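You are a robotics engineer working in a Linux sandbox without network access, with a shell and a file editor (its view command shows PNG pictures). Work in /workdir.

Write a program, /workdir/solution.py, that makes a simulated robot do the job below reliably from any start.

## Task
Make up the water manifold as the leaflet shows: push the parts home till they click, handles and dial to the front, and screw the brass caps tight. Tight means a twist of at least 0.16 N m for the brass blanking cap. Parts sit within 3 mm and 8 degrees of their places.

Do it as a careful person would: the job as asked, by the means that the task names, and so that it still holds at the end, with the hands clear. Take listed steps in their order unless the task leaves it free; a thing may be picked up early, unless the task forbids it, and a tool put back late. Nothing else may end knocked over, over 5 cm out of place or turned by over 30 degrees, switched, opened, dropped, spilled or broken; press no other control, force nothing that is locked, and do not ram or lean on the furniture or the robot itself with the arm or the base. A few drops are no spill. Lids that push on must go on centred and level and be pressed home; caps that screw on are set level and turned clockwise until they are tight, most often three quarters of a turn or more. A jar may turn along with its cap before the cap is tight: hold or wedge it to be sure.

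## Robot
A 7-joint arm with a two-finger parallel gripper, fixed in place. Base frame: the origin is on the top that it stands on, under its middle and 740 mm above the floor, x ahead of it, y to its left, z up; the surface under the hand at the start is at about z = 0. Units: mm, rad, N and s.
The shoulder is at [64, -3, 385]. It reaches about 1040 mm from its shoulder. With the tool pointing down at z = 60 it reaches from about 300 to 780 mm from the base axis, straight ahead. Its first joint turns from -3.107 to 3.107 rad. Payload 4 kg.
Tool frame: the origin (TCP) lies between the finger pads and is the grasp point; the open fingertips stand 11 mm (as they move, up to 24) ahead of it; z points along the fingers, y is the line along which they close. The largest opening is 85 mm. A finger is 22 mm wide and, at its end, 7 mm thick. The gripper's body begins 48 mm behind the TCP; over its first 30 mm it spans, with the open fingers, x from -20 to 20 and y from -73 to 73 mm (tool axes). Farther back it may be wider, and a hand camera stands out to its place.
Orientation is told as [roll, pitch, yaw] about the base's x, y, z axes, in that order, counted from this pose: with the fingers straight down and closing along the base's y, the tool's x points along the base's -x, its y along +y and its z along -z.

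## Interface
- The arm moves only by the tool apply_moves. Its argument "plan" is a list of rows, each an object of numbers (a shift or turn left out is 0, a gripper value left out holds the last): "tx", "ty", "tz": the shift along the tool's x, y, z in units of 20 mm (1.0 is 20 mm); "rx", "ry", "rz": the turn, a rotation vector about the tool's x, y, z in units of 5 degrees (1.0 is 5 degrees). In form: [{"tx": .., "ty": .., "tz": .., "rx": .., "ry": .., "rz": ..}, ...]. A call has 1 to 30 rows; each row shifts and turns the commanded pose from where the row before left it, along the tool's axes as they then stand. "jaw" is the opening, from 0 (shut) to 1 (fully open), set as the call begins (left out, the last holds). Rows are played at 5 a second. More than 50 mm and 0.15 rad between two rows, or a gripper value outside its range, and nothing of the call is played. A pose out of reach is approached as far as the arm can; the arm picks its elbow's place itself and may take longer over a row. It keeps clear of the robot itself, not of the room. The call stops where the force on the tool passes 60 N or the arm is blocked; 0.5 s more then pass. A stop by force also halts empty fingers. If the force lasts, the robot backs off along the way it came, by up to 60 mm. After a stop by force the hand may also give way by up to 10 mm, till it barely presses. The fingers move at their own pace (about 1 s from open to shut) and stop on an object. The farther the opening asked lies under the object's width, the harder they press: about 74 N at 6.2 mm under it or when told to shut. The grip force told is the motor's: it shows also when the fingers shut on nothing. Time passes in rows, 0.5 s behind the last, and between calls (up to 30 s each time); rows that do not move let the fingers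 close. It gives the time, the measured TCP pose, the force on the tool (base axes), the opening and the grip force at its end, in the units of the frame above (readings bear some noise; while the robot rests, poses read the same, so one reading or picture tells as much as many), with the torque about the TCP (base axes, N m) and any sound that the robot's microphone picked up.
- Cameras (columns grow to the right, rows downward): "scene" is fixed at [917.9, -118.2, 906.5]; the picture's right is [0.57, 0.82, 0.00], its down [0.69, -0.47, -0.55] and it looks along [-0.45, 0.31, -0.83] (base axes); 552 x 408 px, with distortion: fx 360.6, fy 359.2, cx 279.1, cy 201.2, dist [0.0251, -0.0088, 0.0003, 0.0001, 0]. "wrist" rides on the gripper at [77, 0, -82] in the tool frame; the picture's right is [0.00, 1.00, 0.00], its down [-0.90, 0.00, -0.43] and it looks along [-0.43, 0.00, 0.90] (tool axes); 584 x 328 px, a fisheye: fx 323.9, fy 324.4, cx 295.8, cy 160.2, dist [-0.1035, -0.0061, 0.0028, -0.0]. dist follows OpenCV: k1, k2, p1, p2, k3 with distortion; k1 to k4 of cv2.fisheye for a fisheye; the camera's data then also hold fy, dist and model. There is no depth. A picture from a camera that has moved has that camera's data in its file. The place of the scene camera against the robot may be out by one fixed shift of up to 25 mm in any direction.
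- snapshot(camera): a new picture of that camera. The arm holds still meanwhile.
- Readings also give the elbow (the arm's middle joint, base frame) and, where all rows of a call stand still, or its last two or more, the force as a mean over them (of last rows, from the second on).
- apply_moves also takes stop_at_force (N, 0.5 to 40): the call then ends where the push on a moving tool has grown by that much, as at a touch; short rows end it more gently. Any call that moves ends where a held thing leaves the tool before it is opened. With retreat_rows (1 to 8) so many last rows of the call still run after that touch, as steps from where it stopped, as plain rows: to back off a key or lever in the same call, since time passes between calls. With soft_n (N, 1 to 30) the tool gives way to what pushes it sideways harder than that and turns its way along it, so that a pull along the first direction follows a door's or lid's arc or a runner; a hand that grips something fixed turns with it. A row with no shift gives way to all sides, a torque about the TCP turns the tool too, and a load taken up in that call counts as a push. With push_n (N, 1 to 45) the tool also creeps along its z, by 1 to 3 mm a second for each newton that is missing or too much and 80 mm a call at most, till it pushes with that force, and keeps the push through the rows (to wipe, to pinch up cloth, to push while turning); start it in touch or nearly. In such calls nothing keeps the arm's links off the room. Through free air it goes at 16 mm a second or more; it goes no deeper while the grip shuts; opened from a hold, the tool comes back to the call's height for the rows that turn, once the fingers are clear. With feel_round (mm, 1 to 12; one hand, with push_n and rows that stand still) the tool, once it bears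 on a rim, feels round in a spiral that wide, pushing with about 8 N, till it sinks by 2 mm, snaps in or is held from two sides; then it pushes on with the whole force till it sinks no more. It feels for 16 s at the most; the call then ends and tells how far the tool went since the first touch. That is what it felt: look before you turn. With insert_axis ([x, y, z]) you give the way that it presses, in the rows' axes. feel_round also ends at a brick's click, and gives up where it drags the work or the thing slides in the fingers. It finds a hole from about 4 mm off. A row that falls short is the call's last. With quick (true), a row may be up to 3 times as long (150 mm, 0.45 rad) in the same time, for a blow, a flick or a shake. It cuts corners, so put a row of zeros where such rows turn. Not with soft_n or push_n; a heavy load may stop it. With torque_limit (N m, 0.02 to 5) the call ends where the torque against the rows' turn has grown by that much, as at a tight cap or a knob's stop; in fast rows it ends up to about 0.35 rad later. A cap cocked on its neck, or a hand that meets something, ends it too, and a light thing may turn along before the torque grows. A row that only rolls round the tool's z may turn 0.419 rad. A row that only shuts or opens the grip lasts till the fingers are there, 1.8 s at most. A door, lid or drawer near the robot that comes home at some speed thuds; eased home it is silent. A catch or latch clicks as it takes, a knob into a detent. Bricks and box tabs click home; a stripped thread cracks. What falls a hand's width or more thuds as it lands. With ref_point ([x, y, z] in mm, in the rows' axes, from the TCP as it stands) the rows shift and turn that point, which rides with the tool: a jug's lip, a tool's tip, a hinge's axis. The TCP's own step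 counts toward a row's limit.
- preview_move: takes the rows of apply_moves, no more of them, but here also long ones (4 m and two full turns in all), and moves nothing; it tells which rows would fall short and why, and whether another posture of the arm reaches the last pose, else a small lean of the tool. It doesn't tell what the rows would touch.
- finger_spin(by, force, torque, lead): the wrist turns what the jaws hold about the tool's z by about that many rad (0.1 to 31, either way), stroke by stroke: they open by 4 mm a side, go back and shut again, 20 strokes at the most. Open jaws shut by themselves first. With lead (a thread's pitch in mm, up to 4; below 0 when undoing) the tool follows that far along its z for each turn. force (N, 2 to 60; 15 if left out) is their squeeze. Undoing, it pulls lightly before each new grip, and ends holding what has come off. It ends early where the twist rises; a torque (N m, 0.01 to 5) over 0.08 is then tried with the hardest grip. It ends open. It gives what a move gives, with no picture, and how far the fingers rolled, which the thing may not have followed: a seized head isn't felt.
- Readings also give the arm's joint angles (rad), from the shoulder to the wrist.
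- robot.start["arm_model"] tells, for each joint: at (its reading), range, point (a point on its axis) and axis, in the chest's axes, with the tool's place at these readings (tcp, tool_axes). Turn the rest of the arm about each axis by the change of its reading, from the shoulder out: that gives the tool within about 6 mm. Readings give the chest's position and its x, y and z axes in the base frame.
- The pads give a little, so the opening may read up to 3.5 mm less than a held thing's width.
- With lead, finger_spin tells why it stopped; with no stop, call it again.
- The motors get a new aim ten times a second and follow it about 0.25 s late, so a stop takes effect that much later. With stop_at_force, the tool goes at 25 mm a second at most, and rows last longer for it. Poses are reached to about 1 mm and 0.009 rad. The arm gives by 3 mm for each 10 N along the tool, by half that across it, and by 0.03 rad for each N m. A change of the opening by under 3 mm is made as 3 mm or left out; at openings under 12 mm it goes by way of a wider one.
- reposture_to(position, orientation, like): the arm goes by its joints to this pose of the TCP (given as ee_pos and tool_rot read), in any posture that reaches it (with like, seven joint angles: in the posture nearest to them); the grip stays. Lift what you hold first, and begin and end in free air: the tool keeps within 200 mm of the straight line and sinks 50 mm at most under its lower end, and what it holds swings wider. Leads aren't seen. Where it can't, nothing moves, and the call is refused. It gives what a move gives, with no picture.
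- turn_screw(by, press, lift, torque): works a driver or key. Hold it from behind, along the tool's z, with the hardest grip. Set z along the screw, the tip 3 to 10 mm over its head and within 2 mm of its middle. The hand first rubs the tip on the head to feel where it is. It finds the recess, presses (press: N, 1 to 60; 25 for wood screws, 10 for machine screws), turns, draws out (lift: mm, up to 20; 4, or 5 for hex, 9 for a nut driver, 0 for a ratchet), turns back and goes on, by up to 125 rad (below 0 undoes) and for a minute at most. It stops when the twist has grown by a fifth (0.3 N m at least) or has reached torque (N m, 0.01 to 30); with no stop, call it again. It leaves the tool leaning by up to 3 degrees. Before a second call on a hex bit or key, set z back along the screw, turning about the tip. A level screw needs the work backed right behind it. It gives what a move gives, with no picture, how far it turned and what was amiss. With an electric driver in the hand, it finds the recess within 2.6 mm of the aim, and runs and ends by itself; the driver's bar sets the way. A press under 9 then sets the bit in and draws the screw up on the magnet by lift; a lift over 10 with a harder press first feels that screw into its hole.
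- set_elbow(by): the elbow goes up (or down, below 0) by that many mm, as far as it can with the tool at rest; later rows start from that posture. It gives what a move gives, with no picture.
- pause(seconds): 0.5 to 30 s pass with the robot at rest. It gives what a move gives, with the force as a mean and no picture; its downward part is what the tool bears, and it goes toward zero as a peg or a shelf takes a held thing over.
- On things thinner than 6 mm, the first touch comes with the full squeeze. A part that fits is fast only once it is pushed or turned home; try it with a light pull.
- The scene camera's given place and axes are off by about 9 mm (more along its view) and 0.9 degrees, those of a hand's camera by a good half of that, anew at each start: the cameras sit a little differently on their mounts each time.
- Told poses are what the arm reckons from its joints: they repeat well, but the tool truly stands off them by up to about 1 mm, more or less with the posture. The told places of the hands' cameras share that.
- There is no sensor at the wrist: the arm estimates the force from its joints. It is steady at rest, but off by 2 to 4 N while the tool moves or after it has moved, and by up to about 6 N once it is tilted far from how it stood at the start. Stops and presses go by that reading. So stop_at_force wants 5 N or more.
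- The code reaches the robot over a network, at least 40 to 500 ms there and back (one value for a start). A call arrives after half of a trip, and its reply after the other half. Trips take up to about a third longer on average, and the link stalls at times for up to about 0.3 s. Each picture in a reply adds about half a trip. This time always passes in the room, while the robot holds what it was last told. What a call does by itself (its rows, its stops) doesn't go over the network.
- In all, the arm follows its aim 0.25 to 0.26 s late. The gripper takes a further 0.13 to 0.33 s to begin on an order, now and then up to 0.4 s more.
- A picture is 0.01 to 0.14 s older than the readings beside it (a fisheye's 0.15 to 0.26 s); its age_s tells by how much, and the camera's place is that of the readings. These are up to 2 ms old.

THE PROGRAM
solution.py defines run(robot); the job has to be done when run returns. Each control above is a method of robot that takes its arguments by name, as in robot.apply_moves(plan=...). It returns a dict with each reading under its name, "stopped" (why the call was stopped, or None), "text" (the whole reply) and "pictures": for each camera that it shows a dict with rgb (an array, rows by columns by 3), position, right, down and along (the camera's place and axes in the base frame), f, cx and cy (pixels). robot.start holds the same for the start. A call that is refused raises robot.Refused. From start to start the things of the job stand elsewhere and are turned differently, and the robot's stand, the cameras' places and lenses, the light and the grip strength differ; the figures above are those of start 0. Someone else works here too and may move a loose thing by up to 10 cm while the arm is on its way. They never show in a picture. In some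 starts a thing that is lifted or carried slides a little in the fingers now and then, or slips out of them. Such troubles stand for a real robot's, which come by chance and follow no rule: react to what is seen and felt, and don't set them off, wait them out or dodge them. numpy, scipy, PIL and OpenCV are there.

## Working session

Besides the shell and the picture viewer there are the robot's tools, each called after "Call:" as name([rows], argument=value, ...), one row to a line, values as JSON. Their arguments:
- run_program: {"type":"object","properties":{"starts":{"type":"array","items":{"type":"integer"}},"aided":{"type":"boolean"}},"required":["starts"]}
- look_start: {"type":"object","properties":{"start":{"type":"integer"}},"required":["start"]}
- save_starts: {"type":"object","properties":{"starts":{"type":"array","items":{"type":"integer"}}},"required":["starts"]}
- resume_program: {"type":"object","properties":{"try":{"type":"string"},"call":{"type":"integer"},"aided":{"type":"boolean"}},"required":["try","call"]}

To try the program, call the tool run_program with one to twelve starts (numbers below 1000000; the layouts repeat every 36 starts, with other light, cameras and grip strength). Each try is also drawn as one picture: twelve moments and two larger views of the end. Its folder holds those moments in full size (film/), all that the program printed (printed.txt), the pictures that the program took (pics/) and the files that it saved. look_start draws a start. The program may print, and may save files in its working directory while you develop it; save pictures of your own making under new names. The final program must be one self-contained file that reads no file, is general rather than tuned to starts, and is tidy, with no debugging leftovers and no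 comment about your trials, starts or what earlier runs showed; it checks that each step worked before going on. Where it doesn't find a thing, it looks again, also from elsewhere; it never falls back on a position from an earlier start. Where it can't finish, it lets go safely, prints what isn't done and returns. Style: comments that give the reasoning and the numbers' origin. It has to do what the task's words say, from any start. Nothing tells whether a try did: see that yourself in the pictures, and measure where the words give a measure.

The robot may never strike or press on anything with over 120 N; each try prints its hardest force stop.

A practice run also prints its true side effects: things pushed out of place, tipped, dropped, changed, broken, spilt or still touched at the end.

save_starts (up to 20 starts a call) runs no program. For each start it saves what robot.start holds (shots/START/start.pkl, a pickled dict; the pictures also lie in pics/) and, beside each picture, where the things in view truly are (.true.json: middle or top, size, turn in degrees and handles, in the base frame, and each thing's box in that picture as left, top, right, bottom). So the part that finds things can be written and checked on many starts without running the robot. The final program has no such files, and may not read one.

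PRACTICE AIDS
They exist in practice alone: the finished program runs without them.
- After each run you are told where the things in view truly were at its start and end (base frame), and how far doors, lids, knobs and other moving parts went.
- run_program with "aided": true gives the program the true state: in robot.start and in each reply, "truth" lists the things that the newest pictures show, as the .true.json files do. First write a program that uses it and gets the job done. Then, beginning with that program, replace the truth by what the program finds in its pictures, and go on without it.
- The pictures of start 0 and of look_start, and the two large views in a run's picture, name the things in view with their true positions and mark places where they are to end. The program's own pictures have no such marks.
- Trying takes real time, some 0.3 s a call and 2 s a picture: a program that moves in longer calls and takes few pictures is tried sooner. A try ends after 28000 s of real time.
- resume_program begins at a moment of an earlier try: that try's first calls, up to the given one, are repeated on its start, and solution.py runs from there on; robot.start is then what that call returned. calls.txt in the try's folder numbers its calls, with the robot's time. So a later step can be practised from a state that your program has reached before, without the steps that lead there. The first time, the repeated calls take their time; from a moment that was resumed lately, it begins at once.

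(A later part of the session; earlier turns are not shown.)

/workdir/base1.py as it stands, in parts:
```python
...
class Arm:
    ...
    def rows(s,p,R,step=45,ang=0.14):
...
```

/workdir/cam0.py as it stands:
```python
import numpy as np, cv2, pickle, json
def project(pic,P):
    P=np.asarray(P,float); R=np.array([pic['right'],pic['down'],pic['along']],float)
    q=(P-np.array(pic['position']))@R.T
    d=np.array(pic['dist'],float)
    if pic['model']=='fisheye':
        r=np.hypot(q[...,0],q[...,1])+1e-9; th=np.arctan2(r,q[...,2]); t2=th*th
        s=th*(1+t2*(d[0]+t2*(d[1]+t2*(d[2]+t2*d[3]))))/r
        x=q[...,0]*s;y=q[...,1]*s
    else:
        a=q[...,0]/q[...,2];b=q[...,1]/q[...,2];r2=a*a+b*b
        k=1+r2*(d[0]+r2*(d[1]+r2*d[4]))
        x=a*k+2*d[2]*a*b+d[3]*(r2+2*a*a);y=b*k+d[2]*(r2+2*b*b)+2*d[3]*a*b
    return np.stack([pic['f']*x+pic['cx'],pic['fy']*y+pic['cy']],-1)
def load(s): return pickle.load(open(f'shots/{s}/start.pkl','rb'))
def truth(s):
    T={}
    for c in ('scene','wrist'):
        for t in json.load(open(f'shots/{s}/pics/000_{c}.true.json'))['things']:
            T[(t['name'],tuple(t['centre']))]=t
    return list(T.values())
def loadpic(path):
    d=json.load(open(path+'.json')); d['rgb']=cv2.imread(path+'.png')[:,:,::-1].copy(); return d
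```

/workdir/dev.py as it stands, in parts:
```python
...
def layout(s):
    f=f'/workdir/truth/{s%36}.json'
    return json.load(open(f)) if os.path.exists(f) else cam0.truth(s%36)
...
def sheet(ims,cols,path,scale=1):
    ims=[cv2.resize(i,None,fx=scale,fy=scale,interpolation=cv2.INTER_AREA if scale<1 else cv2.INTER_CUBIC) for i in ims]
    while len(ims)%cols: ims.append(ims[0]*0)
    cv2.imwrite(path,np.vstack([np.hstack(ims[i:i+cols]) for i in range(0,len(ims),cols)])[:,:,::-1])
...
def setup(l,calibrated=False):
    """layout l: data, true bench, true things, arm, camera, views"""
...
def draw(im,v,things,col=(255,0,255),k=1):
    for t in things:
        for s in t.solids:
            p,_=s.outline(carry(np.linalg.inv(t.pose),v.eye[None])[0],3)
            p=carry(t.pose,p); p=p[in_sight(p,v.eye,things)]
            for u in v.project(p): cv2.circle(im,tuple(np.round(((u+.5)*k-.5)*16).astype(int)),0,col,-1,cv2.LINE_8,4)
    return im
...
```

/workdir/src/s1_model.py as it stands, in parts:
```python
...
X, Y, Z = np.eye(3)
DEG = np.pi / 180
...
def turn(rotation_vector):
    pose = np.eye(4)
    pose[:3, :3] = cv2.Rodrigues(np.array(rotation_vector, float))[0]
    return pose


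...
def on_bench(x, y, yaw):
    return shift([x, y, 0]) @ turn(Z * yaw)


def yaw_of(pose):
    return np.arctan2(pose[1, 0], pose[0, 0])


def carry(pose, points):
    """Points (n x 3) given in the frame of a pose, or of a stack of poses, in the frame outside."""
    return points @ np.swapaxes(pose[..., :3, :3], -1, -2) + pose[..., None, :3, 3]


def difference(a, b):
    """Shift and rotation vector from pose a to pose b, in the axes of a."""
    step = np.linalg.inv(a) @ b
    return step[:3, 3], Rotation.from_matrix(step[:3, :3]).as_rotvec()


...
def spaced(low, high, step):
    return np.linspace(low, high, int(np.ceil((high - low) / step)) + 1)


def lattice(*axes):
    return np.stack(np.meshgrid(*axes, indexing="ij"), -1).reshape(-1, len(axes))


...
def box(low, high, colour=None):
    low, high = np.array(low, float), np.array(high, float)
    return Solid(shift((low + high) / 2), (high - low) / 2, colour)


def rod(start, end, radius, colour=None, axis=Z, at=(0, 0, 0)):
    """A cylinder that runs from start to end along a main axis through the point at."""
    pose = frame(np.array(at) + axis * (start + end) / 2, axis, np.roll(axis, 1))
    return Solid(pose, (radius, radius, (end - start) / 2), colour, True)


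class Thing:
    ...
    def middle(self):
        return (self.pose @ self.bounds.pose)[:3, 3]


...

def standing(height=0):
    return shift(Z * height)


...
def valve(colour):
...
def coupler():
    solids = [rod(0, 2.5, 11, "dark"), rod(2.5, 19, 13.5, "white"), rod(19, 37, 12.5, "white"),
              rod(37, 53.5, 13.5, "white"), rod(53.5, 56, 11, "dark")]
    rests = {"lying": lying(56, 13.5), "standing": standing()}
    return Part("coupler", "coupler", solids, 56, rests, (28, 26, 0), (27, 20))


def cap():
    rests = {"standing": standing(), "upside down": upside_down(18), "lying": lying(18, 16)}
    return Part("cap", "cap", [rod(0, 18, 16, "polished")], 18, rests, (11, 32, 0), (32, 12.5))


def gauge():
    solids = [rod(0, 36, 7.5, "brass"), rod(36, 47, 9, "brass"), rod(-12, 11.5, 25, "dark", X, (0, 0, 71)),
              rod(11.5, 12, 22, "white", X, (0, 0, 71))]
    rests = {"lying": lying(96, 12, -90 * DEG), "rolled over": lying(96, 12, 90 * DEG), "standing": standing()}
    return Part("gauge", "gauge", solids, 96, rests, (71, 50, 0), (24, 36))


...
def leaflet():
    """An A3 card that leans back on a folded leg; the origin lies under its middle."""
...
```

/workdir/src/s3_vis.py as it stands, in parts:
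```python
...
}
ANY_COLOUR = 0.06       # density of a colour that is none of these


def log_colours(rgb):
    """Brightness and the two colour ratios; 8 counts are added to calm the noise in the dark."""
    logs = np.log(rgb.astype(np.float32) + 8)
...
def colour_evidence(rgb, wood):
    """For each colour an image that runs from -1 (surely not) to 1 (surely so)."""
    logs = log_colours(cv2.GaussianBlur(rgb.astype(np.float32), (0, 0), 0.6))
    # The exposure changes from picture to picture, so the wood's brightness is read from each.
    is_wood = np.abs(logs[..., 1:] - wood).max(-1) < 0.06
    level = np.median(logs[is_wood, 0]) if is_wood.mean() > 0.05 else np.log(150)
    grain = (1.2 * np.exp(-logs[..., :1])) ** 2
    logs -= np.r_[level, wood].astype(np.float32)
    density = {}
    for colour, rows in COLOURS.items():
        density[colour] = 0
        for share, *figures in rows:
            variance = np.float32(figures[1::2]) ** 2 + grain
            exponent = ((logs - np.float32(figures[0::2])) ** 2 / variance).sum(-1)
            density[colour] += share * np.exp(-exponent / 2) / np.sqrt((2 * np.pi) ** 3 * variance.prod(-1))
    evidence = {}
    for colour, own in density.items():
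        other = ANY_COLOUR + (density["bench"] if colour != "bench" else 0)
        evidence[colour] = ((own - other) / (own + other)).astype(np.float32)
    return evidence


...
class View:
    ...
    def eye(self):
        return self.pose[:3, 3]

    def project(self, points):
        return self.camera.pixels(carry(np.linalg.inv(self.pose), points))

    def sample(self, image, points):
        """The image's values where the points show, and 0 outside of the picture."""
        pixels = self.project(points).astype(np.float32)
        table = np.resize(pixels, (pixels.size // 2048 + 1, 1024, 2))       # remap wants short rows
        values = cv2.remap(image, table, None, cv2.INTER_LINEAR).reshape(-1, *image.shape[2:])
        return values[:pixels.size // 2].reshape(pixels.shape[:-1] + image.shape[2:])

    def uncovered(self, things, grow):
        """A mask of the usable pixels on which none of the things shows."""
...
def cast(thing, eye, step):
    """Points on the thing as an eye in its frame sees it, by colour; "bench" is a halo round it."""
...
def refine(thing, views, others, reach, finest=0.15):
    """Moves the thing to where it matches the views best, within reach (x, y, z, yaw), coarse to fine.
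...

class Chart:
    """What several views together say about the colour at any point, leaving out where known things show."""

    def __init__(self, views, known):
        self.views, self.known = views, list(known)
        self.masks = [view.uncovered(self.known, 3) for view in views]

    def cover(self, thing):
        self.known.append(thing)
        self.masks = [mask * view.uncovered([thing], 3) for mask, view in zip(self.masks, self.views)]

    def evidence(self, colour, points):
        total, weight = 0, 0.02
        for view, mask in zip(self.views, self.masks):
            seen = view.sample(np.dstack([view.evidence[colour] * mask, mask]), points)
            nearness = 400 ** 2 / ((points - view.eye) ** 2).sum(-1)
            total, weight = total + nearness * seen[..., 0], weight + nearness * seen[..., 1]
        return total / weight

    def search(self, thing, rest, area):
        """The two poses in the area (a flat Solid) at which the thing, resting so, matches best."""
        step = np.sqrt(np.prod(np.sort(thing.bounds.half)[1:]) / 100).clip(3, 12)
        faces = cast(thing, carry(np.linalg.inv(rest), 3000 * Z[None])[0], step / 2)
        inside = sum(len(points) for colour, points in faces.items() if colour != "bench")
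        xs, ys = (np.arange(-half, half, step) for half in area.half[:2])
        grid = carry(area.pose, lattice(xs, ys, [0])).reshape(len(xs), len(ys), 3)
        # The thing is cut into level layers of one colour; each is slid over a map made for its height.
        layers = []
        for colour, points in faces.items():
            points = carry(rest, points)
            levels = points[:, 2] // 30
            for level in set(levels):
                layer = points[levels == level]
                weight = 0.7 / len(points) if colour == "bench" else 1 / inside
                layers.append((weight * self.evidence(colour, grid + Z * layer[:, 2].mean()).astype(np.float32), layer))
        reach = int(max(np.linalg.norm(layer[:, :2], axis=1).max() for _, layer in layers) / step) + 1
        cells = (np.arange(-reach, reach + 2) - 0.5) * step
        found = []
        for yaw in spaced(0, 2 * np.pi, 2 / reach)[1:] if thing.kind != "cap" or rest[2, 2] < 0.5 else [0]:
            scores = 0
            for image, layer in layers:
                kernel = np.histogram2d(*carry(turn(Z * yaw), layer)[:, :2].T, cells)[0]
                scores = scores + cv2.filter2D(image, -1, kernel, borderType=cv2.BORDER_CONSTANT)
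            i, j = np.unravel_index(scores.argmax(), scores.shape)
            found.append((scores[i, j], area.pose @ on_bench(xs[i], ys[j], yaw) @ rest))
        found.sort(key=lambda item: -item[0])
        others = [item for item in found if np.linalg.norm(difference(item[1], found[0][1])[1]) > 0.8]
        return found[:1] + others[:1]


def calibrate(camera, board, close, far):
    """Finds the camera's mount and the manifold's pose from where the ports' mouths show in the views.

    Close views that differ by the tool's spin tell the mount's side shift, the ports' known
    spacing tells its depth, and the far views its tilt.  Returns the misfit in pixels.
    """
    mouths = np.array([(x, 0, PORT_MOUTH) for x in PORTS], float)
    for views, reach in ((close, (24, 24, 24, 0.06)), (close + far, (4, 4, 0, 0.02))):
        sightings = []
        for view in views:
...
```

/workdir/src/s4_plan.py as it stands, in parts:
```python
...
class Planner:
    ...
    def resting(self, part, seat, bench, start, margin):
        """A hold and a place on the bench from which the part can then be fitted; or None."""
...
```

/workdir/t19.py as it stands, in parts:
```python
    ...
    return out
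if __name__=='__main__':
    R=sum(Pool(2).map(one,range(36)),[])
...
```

```bash
cd /workdir && python - <<'EOF'
s=open('src/s3_vis.py').read()
a=s.index('class Chart:'); b=s.index('def calibrate(')
s=s[:a]+'''class Chart:
    """Maps of an area (a flat Solid) that pool several views, leaving out where known things show."""

    def __init__(self, views, known, area, step):
        self.views, self.known, self.area, self.step = views, list(known), area, step
        self.masks = [view.uncovered(self.known, 4) for view in views]
        self.axes = [np.arange(-half, half, step) for half in area.half[:2]]
        self.tables = {}

    def cover(self, thing):
        self.known.append(thing)
        self.masks = [mask * view.uncovered([thing], 4) for mask, view in zip(self.masks, self.views)]

    def evidence(self, colour, height):
        """The map of a colour's evidence at a height; near and steep views count the most."""
        if height not in self.tables:
            grid = carry(self.area.pose, lattice(*self.axes, [height])).reshape(len(self.axes[0]), -1, 3)
            self.tables[height] = [(view.project(grid).astype(np.float32),
                                    np.float32(400 * view.eye[2] / np.linalg.norm(grid - view.eye, axis=-1) ** 2) ** 2)
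                                   for view in self.views]
        total, weight = 0, 0.02
        for view, mask, (pixels, trust) in zip(self.views, self.masks, self.tables[height]):
            total += trust * cv2.remap(view.evidence[colour] * mask, pixels, None, cv2.INTER_LINEAR)
            weight += trust * cv2.remap(mask, pixels, None, cv2.INTER_LINEAR)
        return total / weight

    def search(self, thing, rest):
        """Score and pose of the best match of the thing in this way of resting, and of the best that is turned otherwise."""
        faces = cast(thing, carry(np.linalg.inv(rest), 3000 * Z[None])[0], self.step / 2)
        inside = sum(len(points) for colour, points in faces.items() if colour != "bench")
        # The thing is cut into level layers of one colour; each is slid over the map for its height.
        layers = []
        for colour, points in faces.items():
            points = carry(rest, points)
            levels = points[:, 2] // 40
            for level in set(levels):
                layer = points[levels == level]
                weight = 0.7 / len(points) if colour == "bench" else 1 / inside
                layers.append((weight * self.evidence(colour, round(layer[:, 2].mean() / 5) * 5), layer))
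        reach = int(max(np.linalg.norm(layer[:, :2], axis=1).max() for _, layer in layers) / self.step) + 1
        cells = (np.arange(-reach, reach + 2) - 0.5) * self.step
        found = []
        for yaw in spaced(0, 2 * np.pi, 2 / reach)[1:]:
            scores = 0
            for image, layer in layers:
                kernel = np.histogram2d(*carry(turn(Z * yaw), layer)[:, :2].T, cells)[0]
                scores += cv2.filter2D(image, -1, kernel, borderType=cv2.BORDER_CONSTANT)
            i, j = np.unravel_index(scores.argmax(), scores.shape)
            found.append((scores[i, j], self.area.pose @ on_bench(self.axes[0][i], self.axes[1][j], yaw) @ rest))
        found.sort(key=lambda item: -item[0])
        others = [item for item in found if np.linalg.norm(difference(item[1], found[0][1])[1]) > 0.8]
        return found[:1] + others[:1]


'''+s[b:]
open('src/s3_vis.py','w').write(s)
EOF
cat > t24.py <<'EOF'
from dev import *
from multiprocessing import Pool
def best(ch,thing,rests):
    props=sorted([(s,r,p) for r in rests for s,p in ch.search(thing,rests[r])[:1]],key=lambda x:-x[0])
    res=[]
    for s,r,p in props[:2]:
        if s<props[0][0]-0.15: break
        thing.pose=p
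        size=thing.bounds.half.max()
        vs=sorted([v for v in ch.views if v.sample(v.usable,thing.middle[None])[0]>0],key=lambda v:np.linalg.norm(v.eye-thing.middle))[:3]
        c,e,a=refine(thing,vs,ch.known,(size/6+2,size/6+2,0,0.15),finest=1.5)
        res.append((c+e,s,r,thing.pose,c,e,a,vs))
    return sorted(res,key=lambda x:-x[0])
def crop(p,vs,txt):
    v=vs[0] if vs else None
    if v is None: return np.zeros((200,200,3),np.uint8)
    u=v.project(p.middle[None])[0]
    im=draw(cv2.resize(v.rgb,None,fx=2,fy=2),v,[p],k=2)
    im=cv2.getRectSubPix(im,(200,200),tuple(u*2)); cv2.putText(im,txt,(2,12),0,0.42,(255,255,0),1); return im
def one(l):
    d,B,W,arm,cam,V=setup(l,True); out=[]; rows=[]
    t=time.time()
    V=[v for v in V if not v.label.startswith('hover')]
    area=box((-617,-335,0),(582,465,0)); area.pose=B@area.pose
    known=[t for t in W if t.name in('manifold','stand','rack')]
    ch=Chart(V,known,area,12)
    lf=leaflet(); r=best(ch,lf,{'':np.eye(4)}); lf.pose=r[0][3]
    tr=[t for t in W if t.name=='leaflet'][0]; e=np.linalg.inv(tr.pose)@lf.pose
    rows.append(('leaflet',l,np.linalg.norm(e[:2,3]),yaw_of(e)/DEG,r[0][1],*r[0][4:7],0))
    area=box((-590,-310,0),(560,400,0)); area.pose=B@area.pose
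    ch=Chart(V,known+[lf]+[t for t in W if t.kind=='pipe'],area,3.5)
    for p in [valve('blue'),valve('red'),valve('green'),gauge(),coupler(),cap(),cap(),cap()]:
        r=best(ch,p,p.rests if p.kind!='cap' else {'standing':standing()}); p.pose=r[0][3]
        tr=min([t for t in W if t.name==p.name],key=lambda t:np.linalg.norm(t.middle-p.middle))
        rows.append((p.name,l,np.linalg.norm(tr.middle-p.middle),np.linalg.norm(difference(tr.pose,p.pose)[1])/DEG*p.has_front,r[0][1],*r[0][4:7],r[0][2]!=tr.rest)); ch.cover(p)
        if rows[-1][2]>5 or rows[-1][-1]: out.append(crop(p,r[0][-1],'%d BAD %s %.2f %.2f %.2f'%(l,p.name[:5],*rows[-1][4:7])))
    for p in [gauge(),coupler(),cap()]:
        r=best(ch,p,p.rests); p.pose=r[0][3]
        rows.append(('false '+p.name,l,0,0,r[0][1],*r[0][4:7],0))
        out.append(crop(p,r[0][-1],'%d %s %s %.2f %.2f %.2f'%(l,p.name[:3],r[0][2][:3],*rows[-1][4:7])))
    return rows,time.time()-t,out
if __name__=='__main__':
    R=Pool(2).map(one,eval(sys.argv[1])); print([round(r[1]) for r in R]); sheet(sum([r[2] for r in R],[]),8,'v/a.png'); R=sum([r[0] for r in R],[])
    for n in sorted({r[0] for r in R}):
        a=np.array([r[1:] for r in R if r[0]==n],float)
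        print(n,'median',np.median(a[:,1:],0),'min',a[:,3:7].min(0),'max',a[:,3:6].max(0))
        for r in a:
            if r[1]>(20 if n=='leaflet' else 5) or abs(r[2])>6 or r[-1]: print('       ',r)
EOF
export OMP_NUM_THREADS=1 OPENBLAS_NUM_THREADS=1; time python t24.py "range(10)"
```

```text
[19, 19, 19, 18, 21, 22, 22, 23, 23, 21]
blue valve median [   1.01    0.71    1.11    0.75    0.57 4034.88    0.  ] min [  0.99   0.68   0.5  442.  ] max [1.2  0.8  0.66]
cap median [   1.41    0.      1.18    0.74    0.66 1142.5     0.  ] min [  0.92   0.59   0.49 388.  ] max [1.45 0.83 0.81]
coupler median [   1.51    0.      1.34    0.89    0.49 2241.82    0.  ] min [  0.98   0.85   0.21 608.  ] max [1.43 0.97 0.61]
        [  4.   533.34   0.     1.07   0.96   0.36 608.     0.  ]
        [   6.    370.31    0.      0.98    0.97    0.21 1769.79    0.  ]
false cap median [   0.      0.      0.65    0.77    0.56 1073.5     0.  ] min [  0.61  -0.12   0.13 160.  ] max [0.97 0.89 0.69]
false coupler median [  0.     0.     0.9    0.94   0.21 639.5    0.  ] min [  0.69   0.34   0.09 188.  ] max [0.98 0.99 0.66]
false gauge median [   0.      0.      1.05    0.55    0.17 1034.47    0.  ] min [  0.98  -0.42   0.06 808.74] max [1.26 0.88 0.78]
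gauge median [   1.67    0.43    1.19    0.61    0.68 3790.54    0.  ] min [  0.99   0.35   0.31 877.04] max [1.33 0.7  0.74]
        [  4.   526.51 142.06   1.3    0.7    0.6  877.04   0.  ]
        [   5.      1.25  180.      1.29    0.53    0.73 1673.25    1.  ]
        [  6.   229.69 114.49   1.33   0.35   0.31 954.92   1.  ]
green valve median [   1.14    0.69    1.1     0.73    0.55 2601.74    0.  ] min [   1.04    0.64    0.49 1013.  ] max [1.17 0.81 0.68]
leaflet median [    5.78    -0.       0.89     0.9      0.59 33728.61     0.  ] min [    0.8      0.6      0.25 19740.7 ] max [1.26 0.92 0.87]
        [    5.      37.3    179.32     0.96     0.6      0.25 37016.05     0.  ]
red valve median [   1.66    0.6     1.12    0.72    0.54 2118.51    0.  ] min [  0.97   0.65   0.48 804.27] max [1.23 0.81 0.65]
real	2m5.895s
user	3m20.087s
sys	0m0.684s
```

View /workdir/v/a.png

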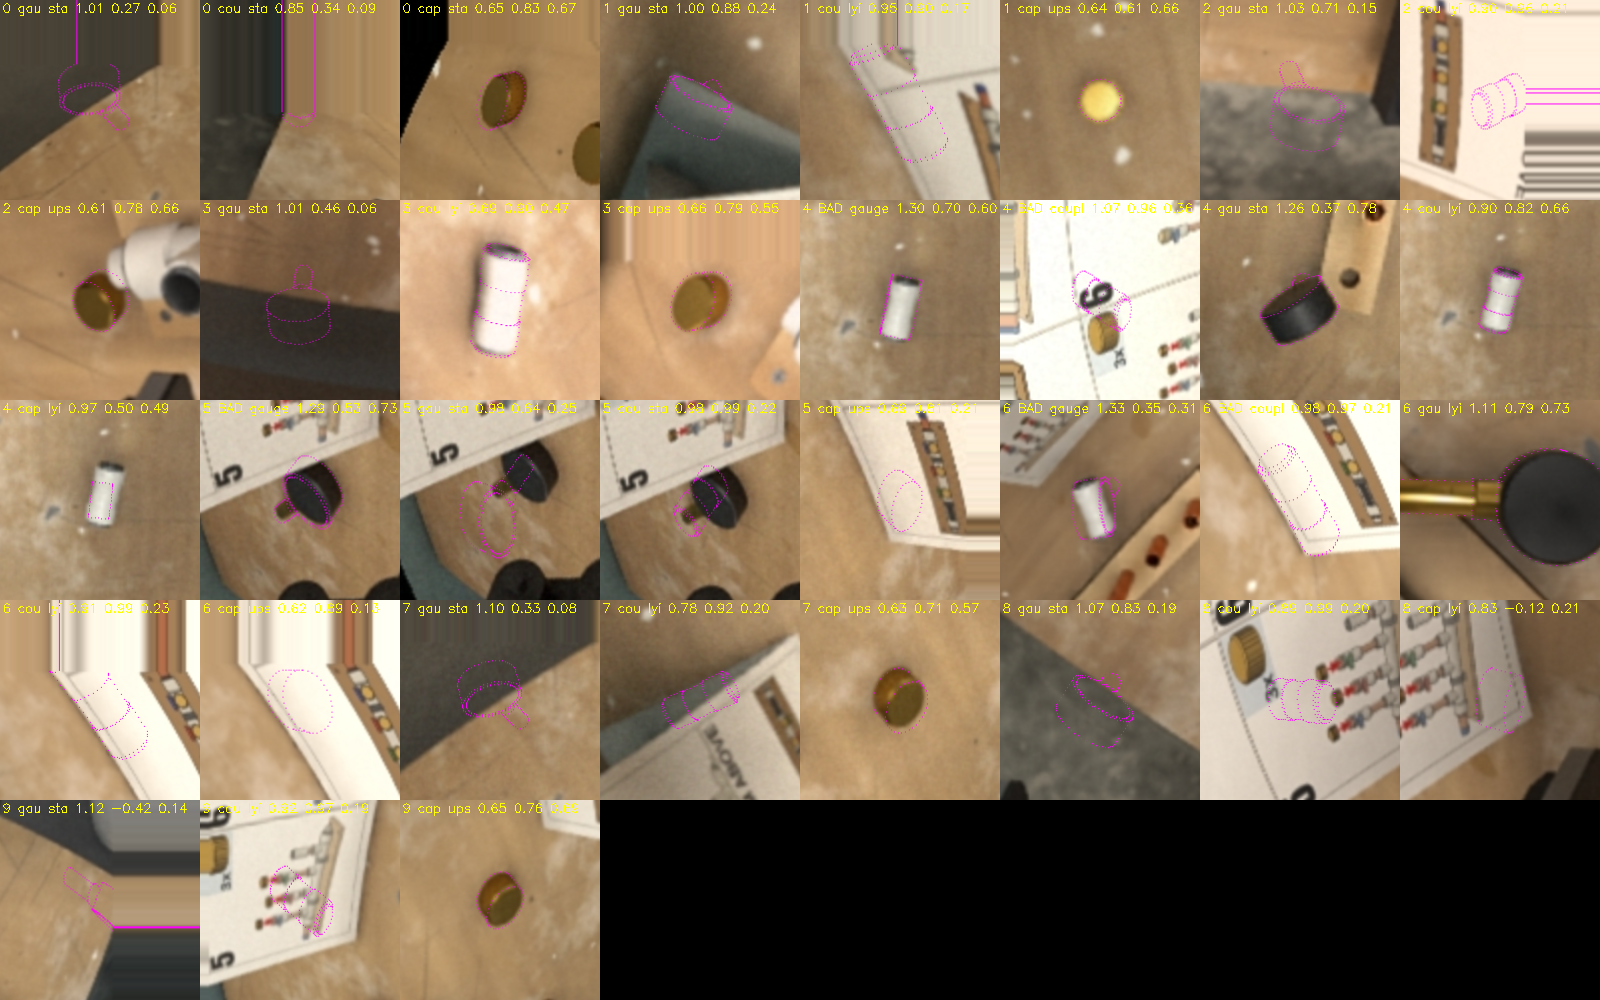

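```bash
cd /workdir && python - <<'EOF'
s=open('src/s3_vis.py').read()
s=s.replace('''    evidence = {}
    for colour, own in density.items():
        other = ANY_COLOUR + (density["bench"] if colour != "bench" else 0)
        evidence[colour] = ((own - other) / (own + other)).astype(np.float32)
    return evidence
''','''    density["dial"] = density["white"]
    evidence = {}
    for colour, own in density.items():
        other = ANY_COLOUR + sum(density[rival] for rival in RIVALS.get(colour, ["bench"]))
        evidence[colour] = ((own - other) / (own + other)).astype(np.float32)
    return evidence
''')
s=s.replace('''ANY_COLOUR = 0.06       # density of a colour that is none of these
''','''ANY_COLOUR = 0.06       # density of a colour that is none of these
# A colour has to be likelier than the bench.  White plastic in the hand's shadow may look dark,
# but nothing dark looks white, and only its brightness tells the gauge's dial from its back.
RIVALS = {"bench": [], "dark": ["bench", "white"], "dial": ["bench", "dark"]}
''')
a=s.index('        found = []\n        for yaw in spaced(0, 2 * np.pi, 2 / reach)'); b=s.index('def calibrate(')
s=s[:a]+'''        yaws, scores = spaced(0, 2 * np.pi, 2 / reach)[1:], []
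        for yaw in yaws:
            kernels = [np.histogram2d(*carry(turn(Z * yaw), layer)[:, :2].T, cells)[0] for _, layer in layers]
            scores.append(sum(cv2.filter2D(image, -1, kernel, borderType=cv2.BORDER_CONSTANT)
                              for (image, _), kernel in zip(layers, kernels)))
        best, found = np.max(scores, axis=0), []
        for _ in range(3):
            i, j = np.unravel_index(best.argmax(), best.shape)
            yaw = yaws[np.argmax([image[i, j] for image in scores])]
            found.append((best[i, j], self.area.pose @ on_bench(self.axes[0][i], self.axes[1][j], yaw) @ rest))
            cv2.circle(best, (int(j), int(i)), reach // 2, -9, -1)
        return found


'''+s[b:]
s=s.replace('''"""Score and pose of the best match of the thing in this way of resting, and of the best that is turned otherwise."""''','''"""Scores and poses of the three best matches of the thing in this way of resting."""''')
open('src/s3_vis.py','w').write(s)
s=open('src/s1_model.py').read()
s=s.replace('rod(11.5, 12, 22, "white", X, (0, 0, 71))','rod(11.5, 12, 22, "dial", X, (0, 0, 71))')
open('src/s1_model.py','w').write(s)
EOF
cat > t25.py <<'EOF'
from dev import *
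ims=[]
for l,lab in [(25,'hover blue valve'),(6,'hover gauge'),(11,'hover gauge'),(30,'hover gauge'),(4,'hover gauge'),(27,'hover gauge'),(17,'hover gauge'),(23,'hover gauge'),(35,'hover gauge')]:
    d,B,W,arm,cam,V=setup(l,True)
    v=[v for v in V if v.label==lab][0]
    ims.append(draw(v.rgb.copy(),v,[t for t in W if t.name not in('walls',)]))
    print([t for t in layout(l) if lab.split()[1] in t['name']])
sheet(ims,3,'v/a.png')
EOF
python t25.py
```

```text
[{'name': 'blue service valve', 'centre': [200.0, -72.0, 15.0], 'size': [32.0, 40.0, 68.0], 'yaw': 32.0, 'tilt': 89, 'foot_top_z': [-4.0, 34.0], 'box': [396, -89, 463, -35]}]
[{'name': 'test gauge', 'centre': [477.0, -72.0, 17.0], 'size': [50.0, 24.0, 96.0], 'yaw': 86.0, 'tilt': 96, 'foot_top_z': [0.0, 34.0], 'box': [326, 3, 375, 88]}]
[{'name': 'test gauge', 'centre': [336.0, 114.0, 16.0], 'size': [50.0, 24.0, 96.0], 'yaw': 3.0, 'tilt': 95, 'foot_top_z': [0.0, 32.0], 'box': [411, -60, 488, -6]}]
[{'name': 'test gauge', 'centre': [225.0, -34.0, 17.0], 'size': [50.0, 24.0, 96.0], 'yaw': -27.0, 'tilt': 96, 'foot_top_z': [0.0, 34.0], 'box': [184, -123, 265, -78]}]
[{'name': 'test gauge', 'centre': [-3.0, 332.0, 48.0], 'size': [50.0, 24.0, 96.0], 'yaw': -50.0, 'tilt': 0, 'foot_top_z': [0.0, 96.0], 'box': [203, -116, 260, -71]}]
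[{'name': 'test gauge', 'centre': [238.0, 368.0, 48.0], 'size': [50.0, 24.0, 96.0], 'yaw': -11.0, 'tilt': 0, 'foot_top_z': [0.0, 96.0], 'box': [411, -128, 498, -61]}]
[{'name': 'test gauge', 'centre': [159.0, 347.0, 12.0], 'size': [50.0, 24.0, 96.0], 'yaw': 140.0, 'tilt': 90, 'foot_top_z': [0.0, 24.0], 'box': [522, -84, 566, -29]}]
[{'name': 'test gauge', 'centre': [334.0, 213.0, 12.0], 'size': [50.0, 24.0, 96.0], 'yaw': -137.0, 'tilt': 90, 'foot_top_z': [0.0, 24.0], 'box': [540, 4, 589, 74]}]
[{'name': 'test gauge', 'centre': [671.0, 180.0, 12.0], 'size': [50.0, 24.0, 96.0], 'yaw': 133.0, 'tilt': 90, 'foot_top_z': [0.0, 24.0], 'box': [353, 181, 410, 240]}]
```

View /workdir/v/a.png

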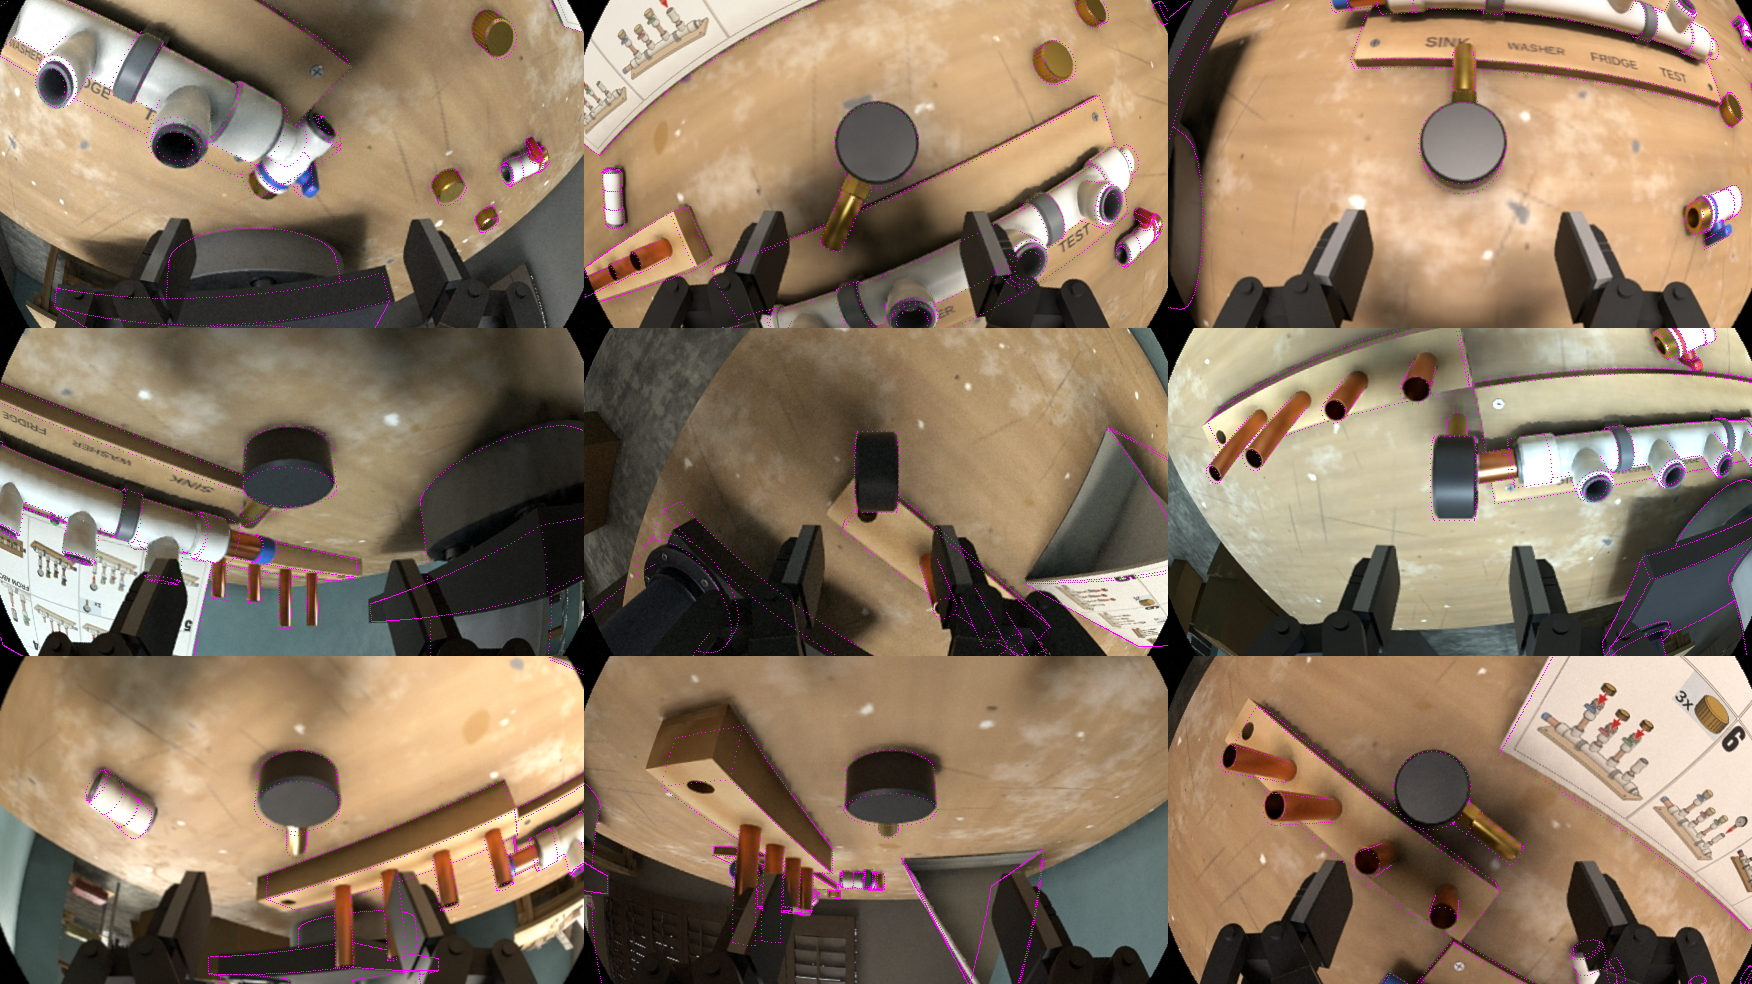

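```bash
cd /workdir && ls runs | head -45 | tr '\n' ' '; echo; ls runs/027*; for r in runs/026* runs/027* runs/028*; do echo == $r; cut -c1-230 $r/printed.txt | tail -32; done | head -120
```

```text
002_start1 004_start0 005_start0 006_start0 007_start4 008_start0 009_start0 010_start0 011_start0 012_start0 013_start36 014_start36 015_start36 016_start36 017_start36 018_start36 019_start36 020_start36 021_start36 022_start108 022_start72 023_start72 024_start72 025_start72 026_start72 027_start37 027_start41 027_start44 028_start37 028_start41 028_start44 029_start36 029_start38 029_start39 029_start40 029_start42 029_start43 029_start45 029_start46 029_start47 029_start48 029_start49 029_start50 030_start51 030_start52 
runs/027_start37:
calls.txt
film
film.png
pics
printed.txt
solution.py

runs/027_start41:
calls.txt
film
film.png
pics
printed.txt
solution.py

runs/027_start44:
calls.txt
film
film.png
pics
printed.txt
solution.py
== runs/026_start72
spin [387.3, 213.6, 174.6] 1.066 F [1.2, 2.1, 1.5] Tz -0.12 w 46.9 {'fingers rolled': 17.977, 'strokes': 6}
172.2 [1.087, 0.63, 0.74, 2.033, -0.651, 0.724, -2.009] ['fingers rolled: 17.977', 'strokes: 6'] [('red', [388.0, 206.0, 123.0], 5.0, 0), ('bra', [387.0, 213.0, 155.0], 134.0, 0)]
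STOP 201.8 the twist at the wrist rose to the torque asked for None 46.9
spin [387.1, 213.8, 173.6] 1.192 F [0.6, 1.6, 1.4] Tz 0.12 w 46.9 {'stopped': 'the twist at the wrist rose to the torque asked for', 'fingers rolled': 3.718, 'strokes': 3}
201.8 [1.042, 0.611, 0.668, 2.035, -0.602, 0.696, -1.932] ['strokes: 3', 'stopped: the twist at the wrist rose to the torque asked for'] [('red', [388.0, 206.0, 123.0], 5.0, 0), ('bra', [387.0, 213.0, 154.0], -95.0, 0)]
STOP 214.2 the twist at the wrist rose to the torque asked for None 46.0
spin [387.3, 213.4, 173.6] 1.157 F [0.2, 3.1, 1.0] Tz 0.09 w 46.0 {'stopped': 'the twist at the wrist rose to the torque asked for', 'fingers rolled': 0.017, 'strokes': 2}
214.2 [1.051, 0.613, 0.679, 2.037, -0.606, 0.696, -1.963] ['strokes: 2', 'stopped: the twist at the wrist rose to the torque asked for'] [('red', [388.0, 206.0, 123.0], 5.0, 0), ('bra', [387.0, 213.0, 154.0], -97.0, 0)]
217.1 [387.3, 213.4, 173.6] [131.0, 390.0, 524.8] [1.421, 1.215, 1.625, 2.047, -1.234, 1.457, -1.367] chest axes: [[1.0, 0.0, 0.0], [0.0, 1.0, 0.0], [0.0, 0.0, 1.0]]
220.3 [387.5, 213.5, 173.7] [208.9, 170.1, 739.0] [0.878, 0.562, 0.424, 2.03, -0.391, 0.625, -2.175] chest axes: [[1.0, 0.0, 0.0], [0.0, 1.0, 0.0], [0.0, 0.0, 1.0]]
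== runs/027_start37
STOP 3.1 the jaws are shut, and hold nothing None 0.0
spin [329.6, 433.0, 307.4] 0.0 F [-0.2, 0.0, 0.2] Tz 0.0 w 0.0 {'stopped': 'the jaws are shut, and hold nothing', 'fingers rolled': 0.0, 'strokes': 0}
3.1 [0.908, 0.564, -0.171, 1.424, 0.098, 1.161, 2.051] ['strokes: 0', 'stopped: the jaws are shut, and hold nothing'] []
STOP 5.8 the jaws are shut, and hold nothing None 0.0
spin [329.6, 433.0, 307.4] 0.0 F [0.0, 0.1, 0.0] Tz 0.01 w 0.0 {'stopped': 'the jaws are shut, and hold nothing', 'fingers rolled': 0.0, 'strokes': 0}
5.8 [0.908, 0.564, -0.171, 1.424, 0.098, 1.161, 2.051] ['strokes: 0', 'stopped: the jaws are shut, and hold nothing'] []
STOP 8.5 the jaws are shut, and hold nothing None 0.0
spin [329.6, 433.0, 307.4] 0.0 F [0.0, -0.2, 0.0] Tz 0.01 w 0.0 {'stopped': 'the jaws are shut, and hold nothing', 'fingers rolled': 0.0, 'strokes': 0}
8.5 [0.908, 0.564, -0.171, 1.424, 0.098, 1.161, 2.051] ['strokes: 0', 'stopped: the jaws are shut, and hold nothing'] []
12.8 [329.3, 432.8, 307.1] [424.0, 142.0, 541.0] [0.405, 1.204, -1.747, 1.401, 1.23, 1.792, 1.264] chest axes: [[1.0, 0.0, 0.0], [0.0, 1.0, 0.0], [0.0, 0.0, 1.0]]
16.2 [329.3, 433.1, 307.5] [233.8, 156.0, 735.1] [0.756, 0.597, -0.429, 1.417, 0.255, 1.18, 1.925] chest axes: [[1.0, 0.0, 0.0], [0.0, 1.0, 0.0], [0.0, 0.0, 1.0]]
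== runs/027_start41
STOP 3.0 the jaws are shut, and hold nothing None 0.0
spin [279.2, -383.3, 331.3] 0.0 F [-0.1, 0.0, -0.1] Tz 0.03 w 0.0 {'stopped': 'the jaws are shut, and hold nothing', 'fingers rolled': 0.0, 'strokes': 0}
3.0 [-1.009, 0.382, 0.065, 1.63, -0.028, 1.129, -2.061] ['strokes: 0', 'stopped: the jaws are shut, and hold nothing'] []
STOP 5.3 the jaws are shut, and hold nothing None 0.0
spin [279.2, -383.3, 331.3] 0.0 F [0.2, 0.0, -0.1] Tz 0.03 w 0.0 {'stopped': 'the jaws are shut, and hold nothing', 'fingers rolled': 0.0, 'strokes': 0}
5.3 [-1.009, 0.382, 0.065, 1.63, -0.028, 1.129, -2.061] ['strokes: 0', 'stopped: the jaws are shut, and hold nothing'] []
STOP 7.6 the jaws are shut, and hold nothing None 0.0
spin [279.2, -383.3, 331.3] 0.0 F [0.1, 0.0, -0.1] Tz 0.03 w 0.0 {'stopped': 'the jaws are shut, and hold nothing', 'fingers rolled': 0.0, 'strokes': 0}
7.6 [-1.009, 0.382, 0.065, 1.63, -0.028, 1.129, -2.061] ['strokes: 0', 'stopped: the jaws are shut, and hold nothing'] []
12.1 [279.1, -383.3, 331.1] [420.1, -109.9, 573.0] [-0.262, 1.091, 1.883, 1.658, -1.051, 1.803, -1.084] chest axes: [[1.0, 0.0, 0.0], [0.0, 1.0, 0.0], [0.0, 0.0, 1.0]]
15.4 [279.3, -383.5, 331.5] [196.0, -108.0, 767.9] [-0.634, 0.417, 0.606, 1.646, -0.255, 1.159, -1.84] chest axes: [[1.0, 0.0, 0.0], [0.0, 1.0, 0.0], [0.0, 0.0, 1.0]]
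== runs/027_start44
STOP 3.3 the jaws are shut, and hold nothing None 0.0
spin [459.4, 15.1, 339.5] 0.0 F [0.1, 0.3, 0.2] Tz -0.02 w 0.0 {'stopped': 'the jaws are shut, and hold nothing', 'fingers rolled': 0.0, 'strokes': 0}
3.3 [-0.784, 0.628, -1.318, 1.719, 0.63, 1.302, 2.473] ['strokes: 0', 'stopped: the jaws are shut, and hold nothing'] []
STOP 5.8 the jaws are shut, and hold nothing None 0.0
spin [459.4, 15.1, 339.5] 0.0 F [0.1, 0.3, 0.2] Tz -0.03 w 0.0 {'stopped': 'the jaws are shut, and hold nothing', 'fingers rolled': 0.0, 'strokes': 0}
5.8 [-0.784, 0.628, -1.318, 1.719, 0.63, 1.302, 2.471] ['strokes: 0', 'stopped: the jaws are shut, and hold nothing'] []
STOP 8.3 the jaws are shut, and hold nothing None 0.0
spin [459.4, 15.1, 339.5] 0.0 F [0.0, 0.3, 0.2] Tz -0.02 w 0.0 {'stopped': 'the jaws are shut, and hold nothing', 'fingers rolled': 0.0, 'strokes': 0}
8.3 [-0.784, 0.628, -1.318, 1.719, 0.63, 1.302, 2.471] ['strokes: 0', 'stopped: the jaws are shut, and hold nothing'] []
11.0 [459.3, 15.0, 339.3] [357.0, -258.8, 533.1] [-0.682, 1.223, -2.018, 1.723, 1.131, 1.927, 1.941] chest axes: [[1.0, 0.0, 0.0], [0.0, 1.0, 0.0], [0.0, 0.0, 1.0]]
14.5 [459.4, 15.0, 339.9] [185.9, -70.0, 779.9] [-0.457, 0.358, -0.663, 1.73, 0.241, 1.136, 2.864] chest axes: [[1.0, 0.0, 0.0], [0.0, 1.0, 0.0], [0.0, 0.0, 1.0]]
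== runs/028_start37
overview 0; calib 13; calib 18; calib 26; survey 41; 456 survey 48; 316 survey 59; 223 survey 64; 166 survey 70; 129 survey 74; 107 left 94 things 17
hover sho 78; hover blu 88; hover red 99; hover gre 123; hover cou 143; hover cap 151; hover gau 164; end 175; 
== runs/028_start41
overview 0; calib 12; calib 19; calib 26; survey 39; 371 survey 44; 249 survey 47; 168 survey 57; 108 TROUBLE no place from which to look
survey 57; 55 survey 61; 49 left 45 things 17
hover sho 63; hover blu 72; hover red 81; hover gre 90; hover cou 95; NO HOLD
hover cap 108; hover gau 119; end 134; 
== runs/028_start44
overview 0; calib 15; calib 20; calib 28; survey 41; 397 survey 45; 275 survey 56; 186 survey 59; 131 TROUBLE no place from which to look
survey 59; 98 survey 69; 69 left 20 things 17
hover sho 74; hover blu 83; NO HOLD
hover red 90; hover gre 95; hover cou 100; hover cap 107; hover gau 114; end 123; 
```

```bash
cd /workdir && sed -n '/^def run/,$p' runs/026_start72/solution.py | head -50; sed -n '/def press/,/^    def [a-oq-z]/p' runs/022_start72/solution.py | head -40; grep -n -i "snap" runs/022_start72/printed.txt | cut -c1-250 | head; sed -n '/^def run/,$p' runs/022_start72/solution.py | head -80
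```

```text
def run(robot):
    def tr(x): return [(t['name'][:3],t['centre'],t['yaw'],t['tilt']) for t in robot.snapshot(camera='wrist')['truth'] if abs(t['centre'][0]-x)<20 and abs(t['centre'][1]-213)<20 and t['name'][0]!='s']
    for i in range(3):
        r=robot.finger_spin(by=28,force=15,torque=0.3,lead=2)
        brief('spin',r); print(r['t'],r['joint angles'],r['text'].split('\n')[-2:],tr(387))
        if r.get('heard'): break
    for by in (-200,400):
        r=robot.set_elbow(by=by); print(r['t'],r['ee_pos'],r['elbow'],r['joint angles'],r['text'].split('\n')[-1])
def press(a,lim=52,step=1.5):
    L=[]
    for i in range(30):
        r=qmv(a,a.p-Z*step); L.append('%.1f/%.0f%s'%(r['ee_pos'][2],r['ft_force'][2],'*' if r.get('heard') else ''))
        if r.get('heard') or r['ft_force'][2]>lim: break
    print('press',' '.join(L)); qmv(a,a.p+Z*r['ft_force'][2]*0.4); return r.get('heard')
def standup(a,c,yaw,place):
    ax=np.array([np.cos(np.radians(yaw+90)),np.sin(np.radians(yaw+90)),0]); b=np.cross(Z,ax)
    foot=np.array([*c,14.])-b*6.5-ax*34
    t=np.radians(50)
    z=-Z*np.cos(t)-ax*np.sin(t); R=frame(z,Z)
    g=foot+ax*40.5+b*6.5; g[2]=2+22.5*np.cos(t)+11*np.sin(t); g=g+ax*(g[2]-14)*np.tan(t)*0.7
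    a.go(g-z*40+Z*220,R); a.jaw(60); a.mv(g-z*40); a.mv(g,step=15); a.jaw(0)
    a.mv(g+Z*240)
    Rv=np.c_[b,np.cross(ax,b),ax]; Rin=R.T@Rv; pin=R.T@(foot-g)
    b=np.array([1.,0,0])
    Rn=np.c_[b,np.cross(Z,b),Z]@Rin.T
    pl=np.array([*place,0.])-Rn@pin
    a.go(pl+Z*220,Rn); a.mv(pl+Z*8); a.mv(pl-Z*3,step=2,stop_at_force=6); a.jaw(60); a.mv(a.p-Rn[:,2]*50); a.mv(a.p+Z*100)
    R=frame(-Z,np.cross(Z,b)); c=np.array([*place,0.])+b*6.5
    a.go(c+Z*150,R); a.mv(c+Z*52); a.jaw(0); a.mv(c+Z*240)
    hs=np.sign(R[:,1]@b); return frame(-Z,np.cross([0,-hs,0],-Z))
def run(robot):
    a=A2(robot)
    def tr(x): return [(t['name'][:3],t['centre'],t['yaw'],t['tilt']) for t in robot.snapshot(camera='wrist')['truth'] if abs(t['centre'][0]-x)<20 and abs(t['centre'][1]-213)<20 and t['name'][0]!='s']
def run(robot):
    a=A2(robot)
    def tr(x): return [(t['name'][:3],t['centre'],t['yaw'],t['tilt']) for t in robot.snapshot(camera='wrist')['truth'] if abs(t['centre'][0]-x)<20 and abs(t['centre'][1]-213)<20 and t['name'][0]!='s']
    R=rpy2R([0,0,0])
    for (x,top),px,L in (((224,72),386.7,66),):
        with Q():
            a.go([x,298,200],R); a.jaw(35); a.mv([x,298,top]); a.jaw(0); a.mv([x,298,215]); a.mv([px,260,215]); a.mv([px,213.2,215]); a.mv([px,213.2,72+L+5])
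            a.mv([px,213.2,52+L],step=8,stop_at_force=10)
        if not press(a,30,3):
            with Q(): a.jaw(35); a.mv([px,213.2,49+L+40],R); a.jaw(0); a.mv([px,213.2,49+L+27])
            press(a,52,3)
        with Q(): a.jaw(35); a.mv([px,213.2,220],R)
    for c,yaw,px,top,nm in (((595,397),78,386.7,115,'red'),):
        with Q():
            Rn=standup(a,c,yaw,(540,20))
            a.go([px,213.2-6.5,240],Rn); a.mv([px,213.2-6.5,top+52+4]); a.mv([px,213.2-6.5,top+52-24],step=5,stop_at_force=10)
        press(a,52,3); a.snap(nm)
        with Q(): a.jaw(60); a.mv([px,213.2,260])
    with Q():
        a.go([621,214,200],rpy2R([0,0,0])); a.jaw(50); a.mv([621,214,28.5]); a.jaw(0); a.mv([621,214,240])
        a.mv([386.7,213.2,240],rpy2R([0,0,0.2]))
        a.mv([386.7,213.2,190]); a.mv([386.7,213.2,170],step=2,stop_at_force=6)
    print(tr(387))
    tot=0
    def turn(d):
        nonlocal tot
        with Q(): r=a.mv(a.p-Z*2*d/6.283,a.R@Rot.from_rotvec([0,0,d]).as_matrix())
        tot+=d
        print(round(tot,2),r['t'],r['ee_pos'][2],r['tool_rot'][2],r['ft_force'][2],r['torque'][2],r.get('heard'))
        return r
    turn(2);turn(2)
    for i in range(34):
        r=turn(0.15)
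        if r.get('heard') or abs(r['torque'][2])>0.8 or r['joint angles'][6]<-2.85: break
    print(tr(387))
```

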